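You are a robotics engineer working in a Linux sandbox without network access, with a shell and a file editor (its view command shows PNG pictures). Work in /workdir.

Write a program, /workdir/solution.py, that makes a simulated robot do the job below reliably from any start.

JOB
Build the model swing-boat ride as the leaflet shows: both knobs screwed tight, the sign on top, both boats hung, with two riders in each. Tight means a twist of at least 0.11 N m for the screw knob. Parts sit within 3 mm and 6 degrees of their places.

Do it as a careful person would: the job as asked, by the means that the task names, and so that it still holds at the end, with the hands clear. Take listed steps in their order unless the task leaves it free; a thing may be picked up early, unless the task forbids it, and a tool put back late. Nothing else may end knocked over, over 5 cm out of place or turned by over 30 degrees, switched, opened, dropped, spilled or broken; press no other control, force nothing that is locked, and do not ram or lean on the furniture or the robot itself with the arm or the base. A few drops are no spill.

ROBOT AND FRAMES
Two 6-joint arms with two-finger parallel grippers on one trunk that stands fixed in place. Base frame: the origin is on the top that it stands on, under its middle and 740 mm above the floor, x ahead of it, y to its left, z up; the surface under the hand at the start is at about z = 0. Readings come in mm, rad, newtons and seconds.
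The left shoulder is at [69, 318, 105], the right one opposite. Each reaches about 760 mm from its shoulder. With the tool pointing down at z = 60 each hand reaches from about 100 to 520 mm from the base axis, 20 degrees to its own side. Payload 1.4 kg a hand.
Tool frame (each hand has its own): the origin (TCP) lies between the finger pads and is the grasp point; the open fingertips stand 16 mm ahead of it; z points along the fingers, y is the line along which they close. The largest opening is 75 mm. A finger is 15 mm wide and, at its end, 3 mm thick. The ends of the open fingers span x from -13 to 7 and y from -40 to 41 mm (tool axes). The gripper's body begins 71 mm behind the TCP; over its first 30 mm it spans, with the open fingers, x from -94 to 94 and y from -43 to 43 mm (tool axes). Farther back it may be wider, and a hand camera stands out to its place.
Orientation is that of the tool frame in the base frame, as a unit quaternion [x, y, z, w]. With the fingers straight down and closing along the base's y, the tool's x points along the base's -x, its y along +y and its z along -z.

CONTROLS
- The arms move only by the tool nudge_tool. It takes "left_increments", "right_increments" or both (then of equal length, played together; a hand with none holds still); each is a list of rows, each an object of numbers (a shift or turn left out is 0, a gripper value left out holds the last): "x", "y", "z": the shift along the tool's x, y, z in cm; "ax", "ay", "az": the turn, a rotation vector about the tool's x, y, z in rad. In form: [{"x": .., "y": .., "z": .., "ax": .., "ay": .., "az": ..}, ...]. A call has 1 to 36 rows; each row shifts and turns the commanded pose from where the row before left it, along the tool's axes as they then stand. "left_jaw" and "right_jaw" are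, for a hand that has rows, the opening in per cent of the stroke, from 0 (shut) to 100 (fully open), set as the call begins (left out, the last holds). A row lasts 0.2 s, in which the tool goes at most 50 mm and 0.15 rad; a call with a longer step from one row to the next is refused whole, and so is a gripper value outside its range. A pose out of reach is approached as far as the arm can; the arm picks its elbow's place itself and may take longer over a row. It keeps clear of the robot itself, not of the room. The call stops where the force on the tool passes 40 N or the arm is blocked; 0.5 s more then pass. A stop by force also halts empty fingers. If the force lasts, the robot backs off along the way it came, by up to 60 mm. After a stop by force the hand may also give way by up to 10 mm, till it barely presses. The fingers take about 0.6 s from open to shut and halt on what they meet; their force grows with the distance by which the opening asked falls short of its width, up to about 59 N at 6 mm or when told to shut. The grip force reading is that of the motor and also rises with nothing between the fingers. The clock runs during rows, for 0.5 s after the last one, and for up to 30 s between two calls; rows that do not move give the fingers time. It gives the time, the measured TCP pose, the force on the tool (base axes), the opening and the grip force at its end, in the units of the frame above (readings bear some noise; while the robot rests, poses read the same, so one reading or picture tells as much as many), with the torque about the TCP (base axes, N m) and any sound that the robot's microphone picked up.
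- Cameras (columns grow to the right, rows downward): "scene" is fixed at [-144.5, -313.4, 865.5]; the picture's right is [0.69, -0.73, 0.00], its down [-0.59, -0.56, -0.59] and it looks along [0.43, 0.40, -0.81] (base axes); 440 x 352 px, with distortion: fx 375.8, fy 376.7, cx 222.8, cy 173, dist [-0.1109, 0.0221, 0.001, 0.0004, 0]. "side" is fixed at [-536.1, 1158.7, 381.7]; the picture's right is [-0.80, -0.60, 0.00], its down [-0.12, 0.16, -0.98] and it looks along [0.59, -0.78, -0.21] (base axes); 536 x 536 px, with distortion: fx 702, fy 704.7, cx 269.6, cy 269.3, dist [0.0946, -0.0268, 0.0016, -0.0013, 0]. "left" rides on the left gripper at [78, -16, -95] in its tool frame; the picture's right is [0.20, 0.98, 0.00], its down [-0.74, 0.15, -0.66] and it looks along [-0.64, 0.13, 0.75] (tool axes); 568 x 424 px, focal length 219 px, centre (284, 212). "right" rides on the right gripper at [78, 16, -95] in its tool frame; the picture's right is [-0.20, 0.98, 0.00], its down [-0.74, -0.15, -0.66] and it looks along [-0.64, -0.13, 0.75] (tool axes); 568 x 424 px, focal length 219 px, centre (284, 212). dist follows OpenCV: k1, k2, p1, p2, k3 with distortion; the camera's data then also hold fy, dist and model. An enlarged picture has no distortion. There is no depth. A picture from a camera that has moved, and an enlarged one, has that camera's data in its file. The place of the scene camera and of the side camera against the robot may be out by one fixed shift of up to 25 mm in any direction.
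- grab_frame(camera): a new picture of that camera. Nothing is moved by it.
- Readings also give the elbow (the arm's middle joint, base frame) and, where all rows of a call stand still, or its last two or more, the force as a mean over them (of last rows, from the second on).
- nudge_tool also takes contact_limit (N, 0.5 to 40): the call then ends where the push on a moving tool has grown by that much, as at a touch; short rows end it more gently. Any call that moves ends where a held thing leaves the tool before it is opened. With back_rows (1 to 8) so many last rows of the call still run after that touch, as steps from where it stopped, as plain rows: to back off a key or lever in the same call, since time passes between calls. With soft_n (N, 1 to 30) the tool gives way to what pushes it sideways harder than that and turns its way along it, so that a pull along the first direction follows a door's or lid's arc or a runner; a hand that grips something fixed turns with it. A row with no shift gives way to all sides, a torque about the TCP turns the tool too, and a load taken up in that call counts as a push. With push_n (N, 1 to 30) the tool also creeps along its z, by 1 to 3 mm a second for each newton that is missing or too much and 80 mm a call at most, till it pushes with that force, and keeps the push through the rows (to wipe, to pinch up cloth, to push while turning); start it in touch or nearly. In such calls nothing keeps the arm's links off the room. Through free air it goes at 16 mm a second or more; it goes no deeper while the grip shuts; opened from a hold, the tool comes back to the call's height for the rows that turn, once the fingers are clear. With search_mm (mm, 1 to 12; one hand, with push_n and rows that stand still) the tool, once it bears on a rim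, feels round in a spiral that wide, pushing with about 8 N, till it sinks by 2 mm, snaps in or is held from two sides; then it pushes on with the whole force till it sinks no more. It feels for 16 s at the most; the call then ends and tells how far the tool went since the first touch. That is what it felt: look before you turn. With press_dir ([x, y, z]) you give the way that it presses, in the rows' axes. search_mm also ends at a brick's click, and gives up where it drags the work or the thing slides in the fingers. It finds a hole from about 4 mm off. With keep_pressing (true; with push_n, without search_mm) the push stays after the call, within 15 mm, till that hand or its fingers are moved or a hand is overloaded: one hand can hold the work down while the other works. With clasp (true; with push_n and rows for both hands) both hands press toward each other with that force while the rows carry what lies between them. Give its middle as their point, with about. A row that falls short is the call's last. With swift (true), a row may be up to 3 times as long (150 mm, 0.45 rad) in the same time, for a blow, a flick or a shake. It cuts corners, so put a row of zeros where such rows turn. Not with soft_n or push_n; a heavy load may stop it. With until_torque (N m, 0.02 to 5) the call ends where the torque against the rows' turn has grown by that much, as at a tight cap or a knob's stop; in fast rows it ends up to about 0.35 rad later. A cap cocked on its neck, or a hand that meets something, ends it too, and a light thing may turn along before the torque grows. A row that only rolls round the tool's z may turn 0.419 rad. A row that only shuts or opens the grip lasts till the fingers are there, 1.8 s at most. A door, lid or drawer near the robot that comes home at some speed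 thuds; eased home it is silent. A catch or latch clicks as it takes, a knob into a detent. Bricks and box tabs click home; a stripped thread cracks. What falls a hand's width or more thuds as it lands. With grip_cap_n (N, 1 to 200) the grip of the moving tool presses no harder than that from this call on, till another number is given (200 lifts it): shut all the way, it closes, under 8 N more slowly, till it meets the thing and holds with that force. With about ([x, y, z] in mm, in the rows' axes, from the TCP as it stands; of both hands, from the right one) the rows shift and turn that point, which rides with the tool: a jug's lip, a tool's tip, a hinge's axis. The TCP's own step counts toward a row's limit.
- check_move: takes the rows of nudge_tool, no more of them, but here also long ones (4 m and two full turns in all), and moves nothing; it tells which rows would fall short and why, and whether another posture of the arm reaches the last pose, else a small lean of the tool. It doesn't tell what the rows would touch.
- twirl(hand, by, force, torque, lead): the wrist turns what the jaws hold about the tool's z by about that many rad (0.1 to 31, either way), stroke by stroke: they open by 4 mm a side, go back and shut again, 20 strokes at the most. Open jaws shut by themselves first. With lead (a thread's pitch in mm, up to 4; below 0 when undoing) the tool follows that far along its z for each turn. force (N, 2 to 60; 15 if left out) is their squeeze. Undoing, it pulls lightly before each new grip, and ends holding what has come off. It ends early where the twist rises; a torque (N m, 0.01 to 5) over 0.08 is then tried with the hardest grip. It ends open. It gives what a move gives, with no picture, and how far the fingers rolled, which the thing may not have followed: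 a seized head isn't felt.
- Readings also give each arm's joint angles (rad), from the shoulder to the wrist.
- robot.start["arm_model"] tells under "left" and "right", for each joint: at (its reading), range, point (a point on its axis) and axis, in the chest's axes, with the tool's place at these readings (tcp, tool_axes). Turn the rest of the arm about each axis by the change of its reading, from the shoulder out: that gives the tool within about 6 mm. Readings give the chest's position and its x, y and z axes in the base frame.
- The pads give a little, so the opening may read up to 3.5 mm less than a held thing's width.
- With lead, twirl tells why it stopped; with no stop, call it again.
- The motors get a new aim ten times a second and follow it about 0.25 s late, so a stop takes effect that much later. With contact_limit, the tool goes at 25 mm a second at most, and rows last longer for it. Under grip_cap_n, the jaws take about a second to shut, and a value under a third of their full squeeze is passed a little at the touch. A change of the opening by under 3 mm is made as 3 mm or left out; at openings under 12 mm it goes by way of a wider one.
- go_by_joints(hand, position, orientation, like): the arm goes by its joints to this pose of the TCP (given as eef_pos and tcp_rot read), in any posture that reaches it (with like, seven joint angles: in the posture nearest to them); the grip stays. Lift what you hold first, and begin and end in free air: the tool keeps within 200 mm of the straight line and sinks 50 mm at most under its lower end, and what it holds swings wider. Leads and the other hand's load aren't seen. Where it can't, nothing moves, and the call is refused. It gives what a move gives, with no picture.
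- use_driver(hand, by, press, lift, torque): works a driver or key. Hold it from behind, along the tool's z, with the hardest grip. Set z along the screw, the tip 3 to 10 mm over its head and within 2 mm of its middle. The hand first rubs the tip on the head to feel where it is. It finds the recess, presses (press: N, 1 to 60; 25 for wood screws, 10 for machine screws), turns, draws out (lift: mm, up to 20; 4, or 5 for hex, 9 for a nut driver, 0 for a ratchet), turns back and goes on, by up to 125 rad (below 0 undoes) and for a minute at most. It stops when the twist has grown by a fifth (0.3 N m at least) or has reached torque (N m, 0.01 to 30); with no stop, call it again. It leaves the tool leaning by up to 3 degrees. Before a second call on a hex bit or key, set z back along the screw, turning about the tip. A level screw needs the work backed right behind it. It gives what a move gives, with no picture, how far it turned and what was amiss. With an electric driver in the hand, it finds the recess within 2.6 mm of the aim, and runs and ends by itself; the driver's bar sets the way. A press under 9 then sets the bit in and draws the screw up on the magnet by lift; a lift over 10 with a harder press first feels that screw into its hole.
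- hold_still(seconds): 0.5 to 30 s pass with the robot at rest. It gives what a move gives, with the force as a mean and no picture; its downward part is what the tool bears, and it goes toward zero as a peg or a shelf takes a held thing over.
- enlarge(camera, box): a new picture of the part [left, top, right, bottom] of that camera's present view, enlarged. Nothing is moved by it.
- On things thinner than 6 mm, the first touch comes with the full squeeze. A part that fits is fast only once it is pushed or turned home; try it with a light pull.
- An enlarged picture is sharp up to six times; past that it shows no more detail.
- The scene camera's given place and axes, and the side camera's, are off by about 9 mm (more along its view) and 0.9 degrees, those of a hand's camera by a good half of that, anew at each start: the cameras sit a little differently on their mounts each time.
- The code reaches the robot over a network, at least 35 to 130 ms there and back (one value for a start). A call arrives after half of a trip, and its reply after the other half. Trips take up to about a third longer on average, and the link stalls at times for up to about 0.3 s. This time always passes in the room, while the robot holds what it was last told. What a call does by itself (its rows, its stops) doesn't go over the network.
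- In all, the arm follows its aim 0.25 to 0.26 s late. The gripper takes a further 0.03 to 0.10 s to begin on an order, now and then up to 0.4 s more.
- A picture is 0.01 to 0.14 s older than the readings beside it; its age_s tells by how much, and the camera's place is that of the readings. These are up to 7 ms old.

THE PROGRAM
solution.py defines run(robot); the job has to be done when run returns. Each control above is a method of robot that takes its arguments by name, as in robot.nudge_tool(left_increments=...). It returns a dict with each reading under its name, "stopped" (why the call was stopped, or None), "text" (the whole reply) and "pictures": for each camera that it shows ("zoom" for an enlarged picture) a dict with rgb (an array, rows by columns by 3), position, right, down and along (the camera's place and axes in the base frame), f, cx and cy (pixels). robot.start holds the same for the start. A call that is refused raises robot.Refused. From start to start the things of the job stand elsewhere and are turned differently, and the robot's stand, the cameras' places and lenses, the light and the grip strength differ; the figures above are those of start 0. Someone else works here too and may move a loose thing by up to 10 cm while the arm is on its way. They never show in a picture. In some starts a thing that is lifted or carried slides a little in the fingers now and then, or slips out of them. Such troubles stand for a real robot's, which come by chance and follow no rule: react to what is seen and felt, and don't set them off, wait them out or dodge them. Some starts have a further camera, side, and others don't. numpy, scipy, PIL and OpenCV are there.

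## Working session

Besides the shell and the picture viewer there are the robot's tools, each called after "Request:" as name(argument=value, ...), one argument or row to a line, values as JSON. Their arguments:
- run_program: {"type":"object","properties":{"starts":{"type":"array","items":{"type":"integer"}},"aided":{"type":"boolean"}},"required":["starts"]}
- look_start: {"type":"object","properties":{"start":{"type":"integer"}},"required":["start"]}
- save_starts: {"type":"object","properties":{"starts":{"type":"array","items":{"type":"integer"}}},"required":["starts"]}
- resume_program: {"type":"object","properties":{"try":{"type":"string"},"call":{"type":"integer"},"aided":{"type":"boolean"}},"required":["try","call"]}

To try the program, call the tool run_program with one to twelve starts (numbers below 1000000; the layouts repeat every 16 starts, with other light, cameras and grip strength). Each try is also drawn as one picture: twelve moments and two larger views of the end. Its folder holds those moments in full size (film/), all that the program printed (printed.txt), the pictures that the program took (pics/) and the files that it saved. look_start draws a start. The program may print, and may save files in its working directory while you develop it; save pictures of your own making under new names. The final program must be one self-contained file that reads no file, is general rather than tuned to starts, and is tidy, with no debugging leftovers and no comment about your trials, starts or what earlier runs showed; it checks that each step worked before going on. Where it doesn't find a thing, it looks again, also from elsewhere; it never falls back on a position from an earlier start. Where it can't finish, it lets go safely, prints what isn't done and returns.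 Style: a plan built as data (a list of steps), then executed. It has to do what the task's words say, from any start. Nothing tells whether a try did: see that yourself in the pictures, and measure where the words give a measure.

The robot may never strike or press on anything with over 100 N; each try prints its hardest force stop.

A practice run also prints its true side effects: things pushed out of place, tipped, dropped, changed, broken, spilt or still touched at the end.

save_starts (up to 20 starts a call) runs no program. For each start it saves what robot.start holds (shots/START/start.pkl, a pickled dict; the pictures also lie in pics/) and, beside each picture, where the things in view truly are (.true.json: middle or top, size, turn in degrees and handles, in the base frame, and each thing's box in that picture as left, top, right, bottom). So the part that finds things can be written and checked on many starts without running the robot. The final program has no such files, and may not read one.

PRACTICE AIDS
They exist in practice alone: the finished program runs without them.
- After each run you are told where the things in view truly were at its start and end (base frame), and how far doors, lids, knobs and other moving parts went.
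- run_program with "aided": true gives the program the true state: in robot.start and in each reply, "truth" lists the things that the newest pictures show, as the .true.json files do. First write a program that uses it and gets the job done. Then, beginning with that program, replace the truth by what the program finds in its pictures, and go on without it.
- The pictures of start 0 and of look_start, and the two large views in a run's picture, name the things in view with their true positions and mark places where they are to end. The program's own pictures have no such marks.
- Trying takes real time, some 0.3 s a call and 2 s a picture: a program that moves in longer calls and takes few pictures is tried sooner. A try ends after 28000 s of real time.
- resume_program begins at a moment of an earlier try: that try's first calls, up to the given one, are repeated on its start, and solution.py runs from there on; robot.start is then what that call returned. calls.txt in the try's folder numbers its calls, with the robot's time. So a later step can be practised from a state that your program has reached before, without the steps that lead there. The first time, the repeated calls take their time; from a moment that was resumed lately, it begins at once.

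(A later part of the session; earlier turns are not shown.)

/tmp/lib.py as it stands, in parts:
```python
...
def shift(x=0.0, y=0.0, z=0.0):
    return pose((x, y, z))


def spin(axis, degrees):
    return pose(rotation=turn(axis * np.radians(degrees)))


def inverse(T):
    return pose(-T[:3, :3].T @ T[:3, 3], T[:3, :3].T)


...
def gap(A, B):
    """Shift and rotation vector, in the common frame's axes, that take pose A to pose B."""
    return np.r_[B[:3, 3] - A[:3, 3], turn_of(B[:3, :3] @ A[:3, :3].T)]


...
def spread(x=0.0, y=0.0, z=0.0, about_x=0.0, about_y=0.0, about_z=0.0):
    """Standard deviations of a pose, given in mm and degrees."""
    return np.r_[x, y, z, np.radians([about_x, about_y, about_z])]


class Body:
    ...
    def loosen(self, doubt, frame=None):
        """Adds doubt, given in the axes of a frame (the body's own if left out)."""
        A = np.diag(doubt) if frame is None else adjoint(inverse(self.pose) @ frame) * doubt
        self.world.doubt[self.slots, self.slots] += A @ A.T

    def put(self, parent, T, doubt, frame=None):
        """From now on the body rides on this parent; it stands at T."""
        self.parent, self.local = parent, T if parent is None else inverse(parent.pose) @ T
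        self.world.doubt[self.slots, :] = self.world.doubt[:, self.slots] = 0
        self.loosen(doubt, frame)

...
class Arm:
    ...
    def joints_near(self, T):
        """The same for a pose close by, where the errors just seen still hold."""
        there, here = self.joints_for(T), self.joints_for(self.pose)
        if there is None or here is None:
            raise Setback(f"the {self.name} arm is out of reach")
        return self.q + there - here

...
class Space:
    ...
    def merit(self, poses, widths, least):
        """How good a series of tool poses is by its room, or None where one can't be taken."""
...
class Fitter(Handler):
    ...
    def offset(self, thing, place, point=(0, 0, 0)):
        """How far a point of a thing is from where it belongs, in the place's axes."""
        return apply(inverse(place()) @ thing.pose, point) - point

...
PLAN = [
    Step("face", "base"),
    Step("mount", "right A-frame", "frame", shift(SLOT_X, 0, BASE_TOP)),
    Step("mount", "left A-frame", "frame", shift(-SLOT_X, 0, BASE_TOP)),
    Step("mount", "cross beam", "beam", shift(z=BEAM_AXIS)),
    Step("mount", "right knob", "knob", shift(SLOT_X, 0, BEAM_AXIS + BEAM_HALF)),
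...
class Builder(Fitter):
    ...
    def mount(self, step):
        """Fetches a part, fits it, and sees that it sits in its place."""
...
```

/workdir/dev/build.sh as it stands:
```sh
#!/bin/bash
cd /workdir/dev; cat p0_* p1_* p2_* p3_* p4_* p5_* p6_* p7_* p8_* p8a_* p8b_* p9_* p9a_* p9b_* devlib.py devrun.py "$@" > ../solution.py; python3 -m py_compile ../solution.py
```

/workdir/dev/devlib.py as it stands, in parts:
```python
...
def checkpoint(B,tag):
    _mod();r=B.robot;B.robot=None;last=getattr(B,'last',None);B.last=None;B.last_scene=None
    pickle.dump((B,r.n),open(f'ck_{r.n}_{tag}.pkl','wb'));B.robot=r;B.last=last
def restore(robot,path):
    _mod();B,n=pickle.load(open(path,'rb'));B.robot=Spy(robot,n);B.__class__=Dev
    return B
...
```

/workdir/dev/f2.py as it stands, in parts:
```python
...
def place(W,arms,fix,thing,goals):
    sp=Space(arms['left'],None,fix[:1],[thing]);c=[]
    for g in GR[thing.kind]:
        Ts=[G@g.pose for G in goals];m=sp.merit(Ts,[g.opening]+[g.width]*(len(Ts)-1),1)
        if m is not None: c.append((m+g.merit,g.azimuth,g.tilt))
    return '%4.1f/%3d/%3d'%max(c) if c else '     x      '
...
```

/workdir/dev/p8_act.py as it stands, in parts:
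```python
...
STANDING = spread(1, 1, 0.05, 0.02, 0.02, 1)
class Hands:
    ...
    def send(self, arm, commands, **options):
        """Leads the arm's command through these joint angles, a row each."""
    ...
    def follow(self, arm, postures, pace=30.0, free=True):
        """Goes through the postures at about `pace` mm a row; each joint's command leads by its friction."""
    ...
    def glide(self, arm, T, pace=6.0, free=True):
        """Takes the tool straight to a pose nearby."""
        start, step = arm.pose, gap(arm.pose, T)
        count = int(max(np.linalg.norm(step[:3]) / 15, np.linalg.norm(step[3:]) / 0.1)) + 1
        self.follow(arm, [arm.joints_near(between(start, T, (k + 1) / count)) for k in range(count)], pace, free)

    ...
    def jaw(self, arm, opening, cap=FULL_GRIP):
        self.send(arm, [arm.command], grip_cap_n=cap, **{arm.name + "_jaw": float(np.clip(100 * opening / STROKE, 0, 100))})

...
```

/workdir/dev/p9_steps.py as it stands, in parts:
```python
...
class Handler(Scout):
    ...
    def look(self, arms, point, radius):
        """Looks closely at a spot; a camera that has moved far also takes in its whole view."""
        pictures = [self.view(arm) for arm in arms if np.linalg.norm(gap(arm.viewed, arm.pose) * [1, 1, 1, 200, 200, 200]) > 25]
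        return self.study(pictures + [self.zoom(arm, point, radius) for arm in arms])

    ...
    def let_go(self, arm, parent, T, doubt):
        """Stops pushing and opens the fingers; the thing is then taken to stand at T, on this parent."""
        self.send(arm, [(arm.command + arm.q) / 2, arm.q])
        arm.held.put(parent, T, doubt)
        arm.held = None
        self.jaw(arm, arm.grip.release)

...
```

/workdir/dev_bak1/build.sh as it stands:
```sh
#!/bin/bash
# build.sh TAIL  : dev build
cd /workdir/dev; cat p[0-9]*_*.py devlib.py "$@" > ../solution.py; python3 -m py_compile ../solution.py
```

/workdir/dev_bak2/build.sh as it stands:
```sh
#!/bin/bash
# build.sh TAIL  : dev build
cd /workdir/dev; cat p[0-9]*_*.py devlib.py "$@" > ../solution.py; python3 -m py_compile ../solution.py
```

```bash
cd /workdir; for s in 5 1 13; do echo == $s; awk '/STEP right knob/,/STEP sign/' runs/043_start$s/notes.txt | grep "tr \|STEP" | tr -d '[]' | awk '{ if ($1=="tr") printf "%s/%s ", $2,$3; else print "\n"$0 }'; done; sed -n 1,5p runs/043_start5/calls.txt | cut -c1-200
```

```text
== 5

STEP right knob 162 158
6.24/0.38 6.02/-0.08 5.28/-0.1 4.91/0.01 4.46/0.24 4.25/0.06 3.92/-0.07 3.44/0.33 3.24/0.12 2.83/0.13 2.56/-0.24 2.37/0.28 1.88/-0.34 1.47/0.34 1.16/-0.01 0.77/-0.05 0.77/0.25 0.77/0.02 0.77/0.22 0.77/0.34 0.77/0.04 0.77/0.06 0.77/0.47 0.77/0.33 0.77/0.1 0.77/0.03 0.77/-0.04 0.77/-0.1 0.77/0.04 0.77/0.19 0.77/0.26 0.68/0.23 0.68/-0.23 0.68/0.12 0.68/0.35 0.68/0.38 0.68/0.15 0.68/0.1 0.68/0.17 0.68/0.38 0.68/0.38 0.68/0.52 0.68/0.9 0.68/1.39 0.68/1.65 
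STEP left knob 345 327
6.45/-0.11 6.21/0.09 5.8/0.3 5.58/0.04 5.34/-0.18 4.9/-0. 4.8/0.15 4.42/0.12 4.09/0.44 4.14/0.21 3.55/0.28 3.23/0.07 2.63/-0.14 2.45/0.33 2.11/-0.24 1.77/0.19 1.5/-0.08 1.27/0.55 0.94/0.41 0.94/0.62 0.94/1.13 0.94/1.42 0.94/1.7 
STEP sign 512 502
== 1

STEP right knob 190 200
6.51/-0.12 5.64/0.34 5.18/-0.04 4.8/0.35 4.31/-0.02 4.01/-0.02 3.63/-0.07 3.39/-0.01 3.07/-0.18 2.68/0.14 2.34/0.16 2.01/-0.36 1.58/0.02 1.24/0.02 0.95/0.06 0.95/-0.07 0.95/-0.34 0.95/0.05 0.95/0.08 0.95/-0.13 0.95/-0.08 0.95/0.16 0.95/0.05 0.95/-0.22 0.95/-0.19 0.95/0.17 0.95/0.22 0.95/-0.04 0.95/-0.07 0.95/0.03 0.63/-0.22 0.63/-0.25 0.63/-0.26 0.63/-0.24 0.63/0. 0.63/-0.18 0.63/0.02 0.63/-0.06 0.63/-0.11 0.63/-0.12 0.63/-0.22 0.63/0.02 0.63/0.01 0.63/-0. 0.63/0.06 0.63/-0.25 0.32/0.18 0.32/-0.34 0.32/-0.23 0.32/-0.11 0.32/-0.19 0.32/0.08 0.32/0.02 0.32/-0.08 0.32/0.03 0.32/0.03 0.32/0.45 0.32/0.43 0.32/0.95 0.32/0.94 0.32/0.76 0.32/1.46 0.04/1.17 0.04/1.68 
STEP left knob 396 380
6.15/0.33 6.16/-0.03 5.97/0.48 5.66/0.02 5.36/-0.23 5.29/-0.13 4.93/0.31 4.79/0.1 4.4/0.09 4.24/0.51 4.07/0.19 3.86/0.21 3.57/0.11 3.44/0.04 3.01/0.45 2.68/-0.15 2.36/0.11 2.1/-0.05 1.85/0.14 1.45/0.05 1.26/0.15 0.99/-0.37 0.99/0. 0.99/0.07 0.99/0.34 0.99/0.33 0.99/0.26 0.99/0.36 0.99/0.32 0.99/0.34 0.99/0.35 0.99/0.05 0.8/-0.21 0.8/0.15 0.8/0.09 0.8/0.26 0.8/-0.26 0.8/0.41 0.8/0.43 0.8/0.27 0.8/0.58 0.8/0.67 0.8/0.74 0.78/0.49 0.78/1.12 0.78/1.6 0.78/2.44 
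STEP sign 608 580
== 13

STEP right knob 167 170
6.37/0.11 6.05/0.5 5.55/0.28 5.41/0.14 5.14/0.06 4.53/0.2 4.36/0.28 3.93/0.08 3.57/0.36 3.35/0.1 2.95/-0.04 2.59/0.09 2.31/-0.02 2.08/0.29 1.59/0.34 1.46/-0.01 1.13/0.44 0.88/0.87 0.88/1.36 0.88/1.91 
STEP left knob 335 339
6.4/-0.14 6.17/-0.02 6.06/0.1 5.83/-0.07 5.44/0.04 5.18/-0.29 4.64/0.14 4.43/-0.34 4.12/-0.04 3.85/-0.4 3.54/-0.19 3.42/-0.28 3.14/-0.14 2.8/-0.02 2.72/-0.11 2.36/-0.1 2.08/-0.14 1.87/-0.1 1.64/-0.09 1.28/0.11 0.96/-0.03 0.96/0.04 0.96/0.34 0.96/0.22 0.96/0.37 0.96/0.85 0.96/0.65 0.96/0.92 0.96/0.71 0.96/0.61 0.96/0.98 0.96/1.06 0.96/1.25 0.68/0.78 0.68/1.22 0.68/1.54 0.68/1.08 0.68/1.3 
STEP sign 532 534
1 3.5 s nudge_tool
2 6.9 s nudge_tool
3 10.7 s nudge_tool
4 12.2 s nudge_tool
5 12.2 s grab_frame
```

```bash
cd /workdir; grep -l "twirl\|torque" dev/x*.py; for f in dev/x12.py dev/x13.py dev/x19.py; do echo "--- $f"; head -c 2500 $f; done; ls runs/043_start2 | grep -v "^d0\|^d1" | head -30; grep -l "knob" runs/*/printed.txt
```

```text
dev/x10.py
dev/x9.py
dev/xj.py
--- dev/x12.py
def run(robot):
    t0=time.time()
    B=restore(robot,'/workdir/runs/030_start0/ck_533_sign0.pkl')
    L=B.arms[0];base=B.things('base')[0];th=sg=L.held
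    place=lambda:base.pose@shift(0,0,169)
    for k in range(5):
        B.fit_sign(L,place);print('  ',truth(B,'ride sign'),truth(B,'ride base'));snap(B,L,'in')
        if k<4: B.glide(L,shift(z=20)@L.pose,3,False);B.watch(L,place()[:3,3],40,1)
    B.let_go(L,30,base,spread(1,1,2,2,1,1));B.withdraw(L);m=B.look(L);print(rel(sg,place()),truth(B,'ride sign'),truth(B,'cross beam'));snap(B,L,'done')
    sg.put(base,place(),spread(.3,.3,.1,.1,.2,.3));checkpoint(B,'sign');print(time.time()-t0)
--- dev/x13.py
def run(robot):
    B=restore(robot,'/workdir/runs/033_start0/ck_620_sign.pkl')
    L=B.arms[0];base=B.things('base')[0]
    for bt,s in zip(B.things('boat'),(1,-1)):
        place=lambda:base.pose@shift(s*50,0,53);G=place()
        m,g,tn=B.choose(L,bt,[G,G@shift(0,0,17),G@shift(0,35,17),G@shift(0,70,17)]);print(m,g.azimuth,g.tilt,g.width)
        m=B.pick(L,bt,g);print(mt(m),L.width,fmt(gap(inverse(g.pose),bt.local)));snap(B,L,'held')
        B.travel(L,place()@shift(0,70,17)@inverse(bt.local));B.watch(L,apply(G,PIVOT*Z),90);snap(B,L,'over')
        B.hang_boat(L,place);snap(B,L,'in');print(truth(B,'swing boat'))
        B.let_go(L,g.opening,base,spread(1,3,1,2,1,2));B.withdraw(L);m=B.watch(L,apply(G,60*Z),80);print(rel(bt,place()),truth(B,'swing boat'),truth(B,'ride sign'));snap(B,L,'done')
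    checkpoint(B,'boats')
--- dev/x19.py
import re
def run(robot):
    B=Dev(Spy(robot));B.SNAP=False;L,R=B.arms
    for a in B.arms: B.rise(a)
    B.fixtures.append((Shape([box((150, 900), (-500, 900), (0, 170), "")], spacing=100), np.eye(4)))
    rng=np.random.default_rng(1);out=[]
    for TL in (L.posted(-35,330,215,30,-50),L.posted(-45,360,200,10,-60),L.posted(-40,330,200,10,100),L.posted(-50,380,210,40,0),L.posted(-30,300,200,10,-100)):
        try: B.travel(L,TL)
        except Setback as e: print(e);continue
        for k in range(10):
            T0=R.posted(rng.uniform(0,30),300,250,30,rng.uniform(-70,70));q0=R.joints_for(T0)
            q1=R.joints_for(R.posted(rng.uniform(40,75),rng.uniform(380,520),rng.uniform(170,330),35,rng.uniform(-70,70)))
            if min(R.kin.room(q0),R.kin.room(q1))<.02: continue
            c=R.command;pre=R.rows([q0]);Q=np.linspace(q0,q1,36-len(pre))[1:];rows=[]
            for q in Q: rows+=R.rows([q])
            R.command=c
            if len(rows)!=len(Q): continue
            r=robot.check_move(right_increments=pre+rows);m=re.search(r'row (\d+)[^;]*other arm',r['text'])
            def g(q):
                a,ra=L.balls(L.q);b,rb=R.balls(q);D=np.linalg.norm(a[:,None]-b,axis=2)-ra[:,None]-rb;return (int(D.min()),*map(int,np.unravel_index(D.argmin(),D.shape)))
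            if m: i=int(m.group(1))-1-len(pre);out.append((L.q,Q[i-1],Q[i]));print(g(Q[i-1]),g(Q[i]),end=' ; ')
            else: print('free',min(g(q) for q in Q),end=' ; ');out.append((L.q,Q[-1],None))
    print(r['text'][:300]);pickle.dump(out,open('meet.pkl','wb'))
calls.txt
ck_130_3.pkl
ck_169_4.pkl
ck_29_0.pkl
ck_47_1.pkl
ck_89_2.pkl
film
film.png
notes.txt
pics
printed.txt
solution.py
runs/010_start1/printed.txt
runs/011_start0/printed.txt
runs/017_start0/printed.txt
runs/018_start0/printed.txt
runs/023_start0/printed.txt
runs/025_start0/printed.txt
runs/033_start0/printed.txt
runs/043_start2/printed.txt
```

```bash
cd /workdir/dev; cat > x20.py <<'EOF'
class Stop(Exception): pass
class Exp(Dev):
    SNAP=False
    def screw(self, arm, place):
        knob, hold, height = arm.held, inverse(arm.held.local), self.offset(arm.held, place)[2]
        at = lambda angle, sink=0.0: place() @ shift(z=height - sink) @ spin(Z, angle) @ hold
        arc = lambda first, last, sink=0.0: [arm.joints_near(at(angle, sink))
                                             for angle in np.linspace(first, last, int(abs(last - first) / 13) + 2)[1:]]
        space = self.space(arm, [knob])
        free = lambda angle: all(space.merit([at(angle, sink)], [arm.grip.release], 0.8) is not None for sink in (0, 7))
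        high, low = (5 * side * len(list(itertools.takewhile(free, range(5 * side, 130 * side, 5 * side)))) for side in (1, -1))
        low = max(low, high - 130)
        self.let_go(arm, self.base, place() @ shift(z=height), spread(0.5, 0.5, 0.5, 0.3, 0.3))
        angle=0;y0=None
        for _ in range(40):
            self.follow(arm, arc(angle, high), 28)
            knob.put(self.base, place() @ shift(z=height), spread(0.4, 0.4, 0.4, 0.3, 0.3))
            self.base.loosen(STANDING * 0.6)
            self.look([arm], place()[:3, 3] + 10 * Z, 28)
            height = self.offset(knob, place)[2]
            if np.linalg.norm(gap(arm.pose, at(high))[:3]) > 1.5:
                self.glide(arm, at(high))
            firm = height < 0.55
            if height<1.3:
                self.m=None;self.sc=(knob,hold,height,high,low,place());checkpoint(self,'firm')
            self.jaw(arm, 0, 32 if firm else 15)
            angle = high
            for end in np.arange(high - 8, low - 1, -8) if firm else [low]:
                self.follow(arm, arc(angle, end, 1.5), 25, False)
                lag, angle = np.degrees(gap(at(end), arm.pose)[5]), end
                if firm:
                    tq=self.robot.last['left_torque'];self.robot.grab_frame(camera='scene')
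                    tr={t['name']+str(int(t['centre'][2]>150)):t for t in self.robot.truth};k=tr.get('screw knob1');b=tr['ride base0']
                    if y0 is None: y0=b['yaw'];print(k,b)
                    print(end,round(lag,2),tq[2],k and (k['centre'][2],k.get('yaw')),b['yaw'],b['centre'][:2])
                    if abs(b['yaw']-y0)>10: raise Stop
            self.send(arm, [arm.q])
            self.jaw(arm, arm.grip.release)
def run(robot):
    B=restore(robot,'/workdir/runs/043_start2/ck_169_4.pkl');B.__class__=Exp
    try: B.mount(PLAN[4])
    except Stop: B.send(B.left,[B.left.q]);B.jaw(B.left,38)
EOF
./build.sh x20.py
```

```text
(no output)
```

Request:
resume_program(
  try="043_start2",
  call=169,
  aided=true,
)

```text
start 2: the program ran to its end; ended at 617 s after 187 calls; force stops 0; side effects: none; picture: runs/045_start2/film.png
truly, at the start (base frame, mm): ride base middle [336.0, 77.0, 11.0], turned -89.0 degrees; a-frame middle [380.0, 386.0, 91.0], turned -93.0 degrees; a-frame middle [375.0, 286.0, 91.0], turned -93.0 degrees; cross beam middle [194.0, 365.0, 34.0], turned -93.0 degrees; swing boat middle [395.0, -138.0, 88.0], turned -87.0 degrees; swing boat middle [401.0, -238.0, 88.0], turned -87.0 degrees; rider doll middle [224.0, -133.0, 39.0], turned -87.0 degrees; rider doll middle [227.0, -188.0, 39.0], turned -87.0 degrees; rider doll middle [231.0, -243.0, 39.0], turned -87.0 degrees; rider doll middle [234.0, -298.0, 39.0], turned -87.0 degrees; ride sign middle [294.0, -214.0, 33.0], turned -87.0 degrees; screw knob middle [265.0, 392.0, 34.0], turned -93.0 degrees; screw knob middle [260.0, 292.0, 34.0], turned -93.0 degrees; boat board middle [329.0, -212.0, 10.0], turned -87.0 degrees; frame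 board middle [304.0, 360.0, 14.0], turned -93.0 degrees; swing-boat ride leaflet middle [612.0, 62.0, 133.0], turned -91.0 degrees
truly, at the end (base frame, mm): ride base middle [306.0, 98.0, 11.0], turned -95.0 degrees; a-frame middle [316.0, 197.0, 93.0], turned 85.0 degrees; a-frame middle [297.0, -2.0, 93.0], turned -96.0 degrees; cross beam middle [307.0, 98.0, 163.0], turned 84.0 degrees; swing boat middle [395.0, -138.0, 88.0], turned -87.0 degrees; swing boat middle [401.0, -238.0, 88.0], turned -87.0 degrees; rider doll middle [224.0, -133.0, 39.0], turned -87.0 degrees; rider doll middle [227.0, -188.0, 39.0], turned -87.0 degrees; rider doll middle [231.0, -243.0, 39.0], turned -87.0 degrees; rider doll middle [234.0, -298.0, 39.0], turned -87.0 degrees; ride sign middle [294.0, -214.0, 33.0], turned -87.0 degrees; screw knob middle [265.0, 392.0, 34.0], turned -93.0 degrees; screw knob middle [297.0, -2.0, 183.0], turned -141.0 degrees; boat board middle [329.0, -212.0, 10.0], turned -87.0 degrees; swing-boat ride leaflet middle [612.0, 62.0, 133.0], turned -91.0 degrees; frame board middle [304.0, 360.0, 14.0], turned -93.0 degrees
{'name': 'screw knob', 'centre': [297.0, -6.0, 183.0], 'size': [26.0, 26.0, 28.0], 'yaw': -23.0, 'tilt': 0, 'foot_top_z': [169.0, 197.0]} {'name': 'ride base', 'centre': [287.0, 94.0, 11.0], 'size': [250.0, 130.0, 22.0], 'yaw': -84.0, 'tilt': 0, 'foot_top_z': [0.0, 22.0]}
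92 -0.23 0.08 (183.0, -23.0) -84.0 [287.0, 94.0]
84 -0.27 0.13 (183.0, -31.0) -84.0 [287.0, 94.0]
76 -0.11 0.07 (183.0, -39.0) -84.0 [287.0, 94.0]
68 -0.28 0.07 (183.0, -47.0) -84.0 [287.0, 94.0]
60 0.34 0.1 (183.0, -54.0) -84.0 [287.0, 94.0]
52 0.03 0.07 (183.0, -63.0) -84.0 [287.0, 94.0]
44 -0.23 0.12 (183.0, -71.0) -84.0 [287.0, 94.0]
36 -0.13 0.15 (183.0, -79.0) -84.0 [287.0, 94.0]
28 0.06 0.11 (183.0, -87.0) -84.0 [287.0, 94.0]
20 0.37 0.15 (183.0, -94.0) -84.0 [287.0, 94.0]
12 0.61 0.15 (183.0, -102.0) -84.0 [287.0, 94.0]
4 1.01 0.28 (183.0, -109.0) -84.0 [287.0, 94.0]
-4 1.33 0.28 (183.0, -115.0) -84.0 [287.0, 94.0]
-12 0.81 0.25 (183.0, -115.0) -84.0 [287.0, 94.0]
-20 1.29 0.31 (183.0, -120.0) -84.0 [287.0, 94.0]
-28 1.28 0.33 (183.0, -127.0) -88.0 [296.0, 98.0]
92 0.15 0.18 (183.0, -133.0) -88.0 [296.0, 98.0]
84 1.05 0.35 (183.0, -135.0) -88.0 [296.0, 98.0]
76 1.11 0.37 (183.0, -142.0) -95.0 [306.0, 98.0]
```

```bash
cd /workdir; for s in 1 13; do awk '/STEP right boat/,0' runs/043_start$s/notes.txt | head -14 | cut -c1-150; done
```

```text
STEP right boat 650 622
  grasp 650 left boat [329.  53.  20.] 90 45 7.6
    654 bas73 boa96 fra86 bea74 boa74 boa66 kno62 
    655 boa30 
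  RECOVER 655
    658 bas96 boa93 fra63 bea87 boa93 kno90 rid93 rid90 rid87 sig94 
    661 bas97 boa99 fra75 bea94 boa86 boa92 kno94 rid87 rid89 rid92 rid86 
  grasp 661 left boat [329.  53.  20.] 90 45 7.6
    665 bas82 boa97 fra85 bea68 boa73 boa71 kno65 
    666 boa53 
    668 boa35 
  RECOVER 668
    671 bas97 boa95 fra63 bea89 boa88 kno91 rid67 rid89 rid89 rid91 sig89 
    674 bas100 boa100 fra71 bea96 boa87 boa92 kno84 rid83 rid90 rid95 rid84 
STEP right boat 578 577
  grasp 578 left boat [343.   1.  20.] 90 40 7.6
    584 bas72 boa97 fra80 bea79 boa83 boa89 kno72 
    585 boa73 
    587 boa66 
    590 bas77 boa98 fra77 bea87 boa64 boa74 kno60 
  width 7.2
    595 bas79 boa97 fra78 bea83 boa*75 boa83 kno72 true-est [-0.8  0.2 -0.4] tilt 0
    600 bas100 boa93 fra58 bea91 boa*76 kno100 sig91 true-est [ 0.2  0.2 -1.4] tilt 0
    603 bas93 boa100 boa95 fra86 fra89 bea81 boa*62 boa85 kno78 sig95 true-est [ 0.2 -0.8 -0.4] tilt 0
    607 bas98 boa94 fra87 fra79 bea81 boa*58 kno81 kno78 sig77 true-est [-0.8 -0.8 -0.8] tilt 0
    612 bas100 boa96 fra83 fra80 bea72 boa*73 kno74 kno81 sig72 true-est [-0.5 -0.3  0.1] tilt 0
    616 boa96 fra82 bea76 boa*73 kno79 sig72 true-est [-0.2 -0.5  0.1] tilt 1
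      off 616 [ 1.9 -0.4  0.2]
```

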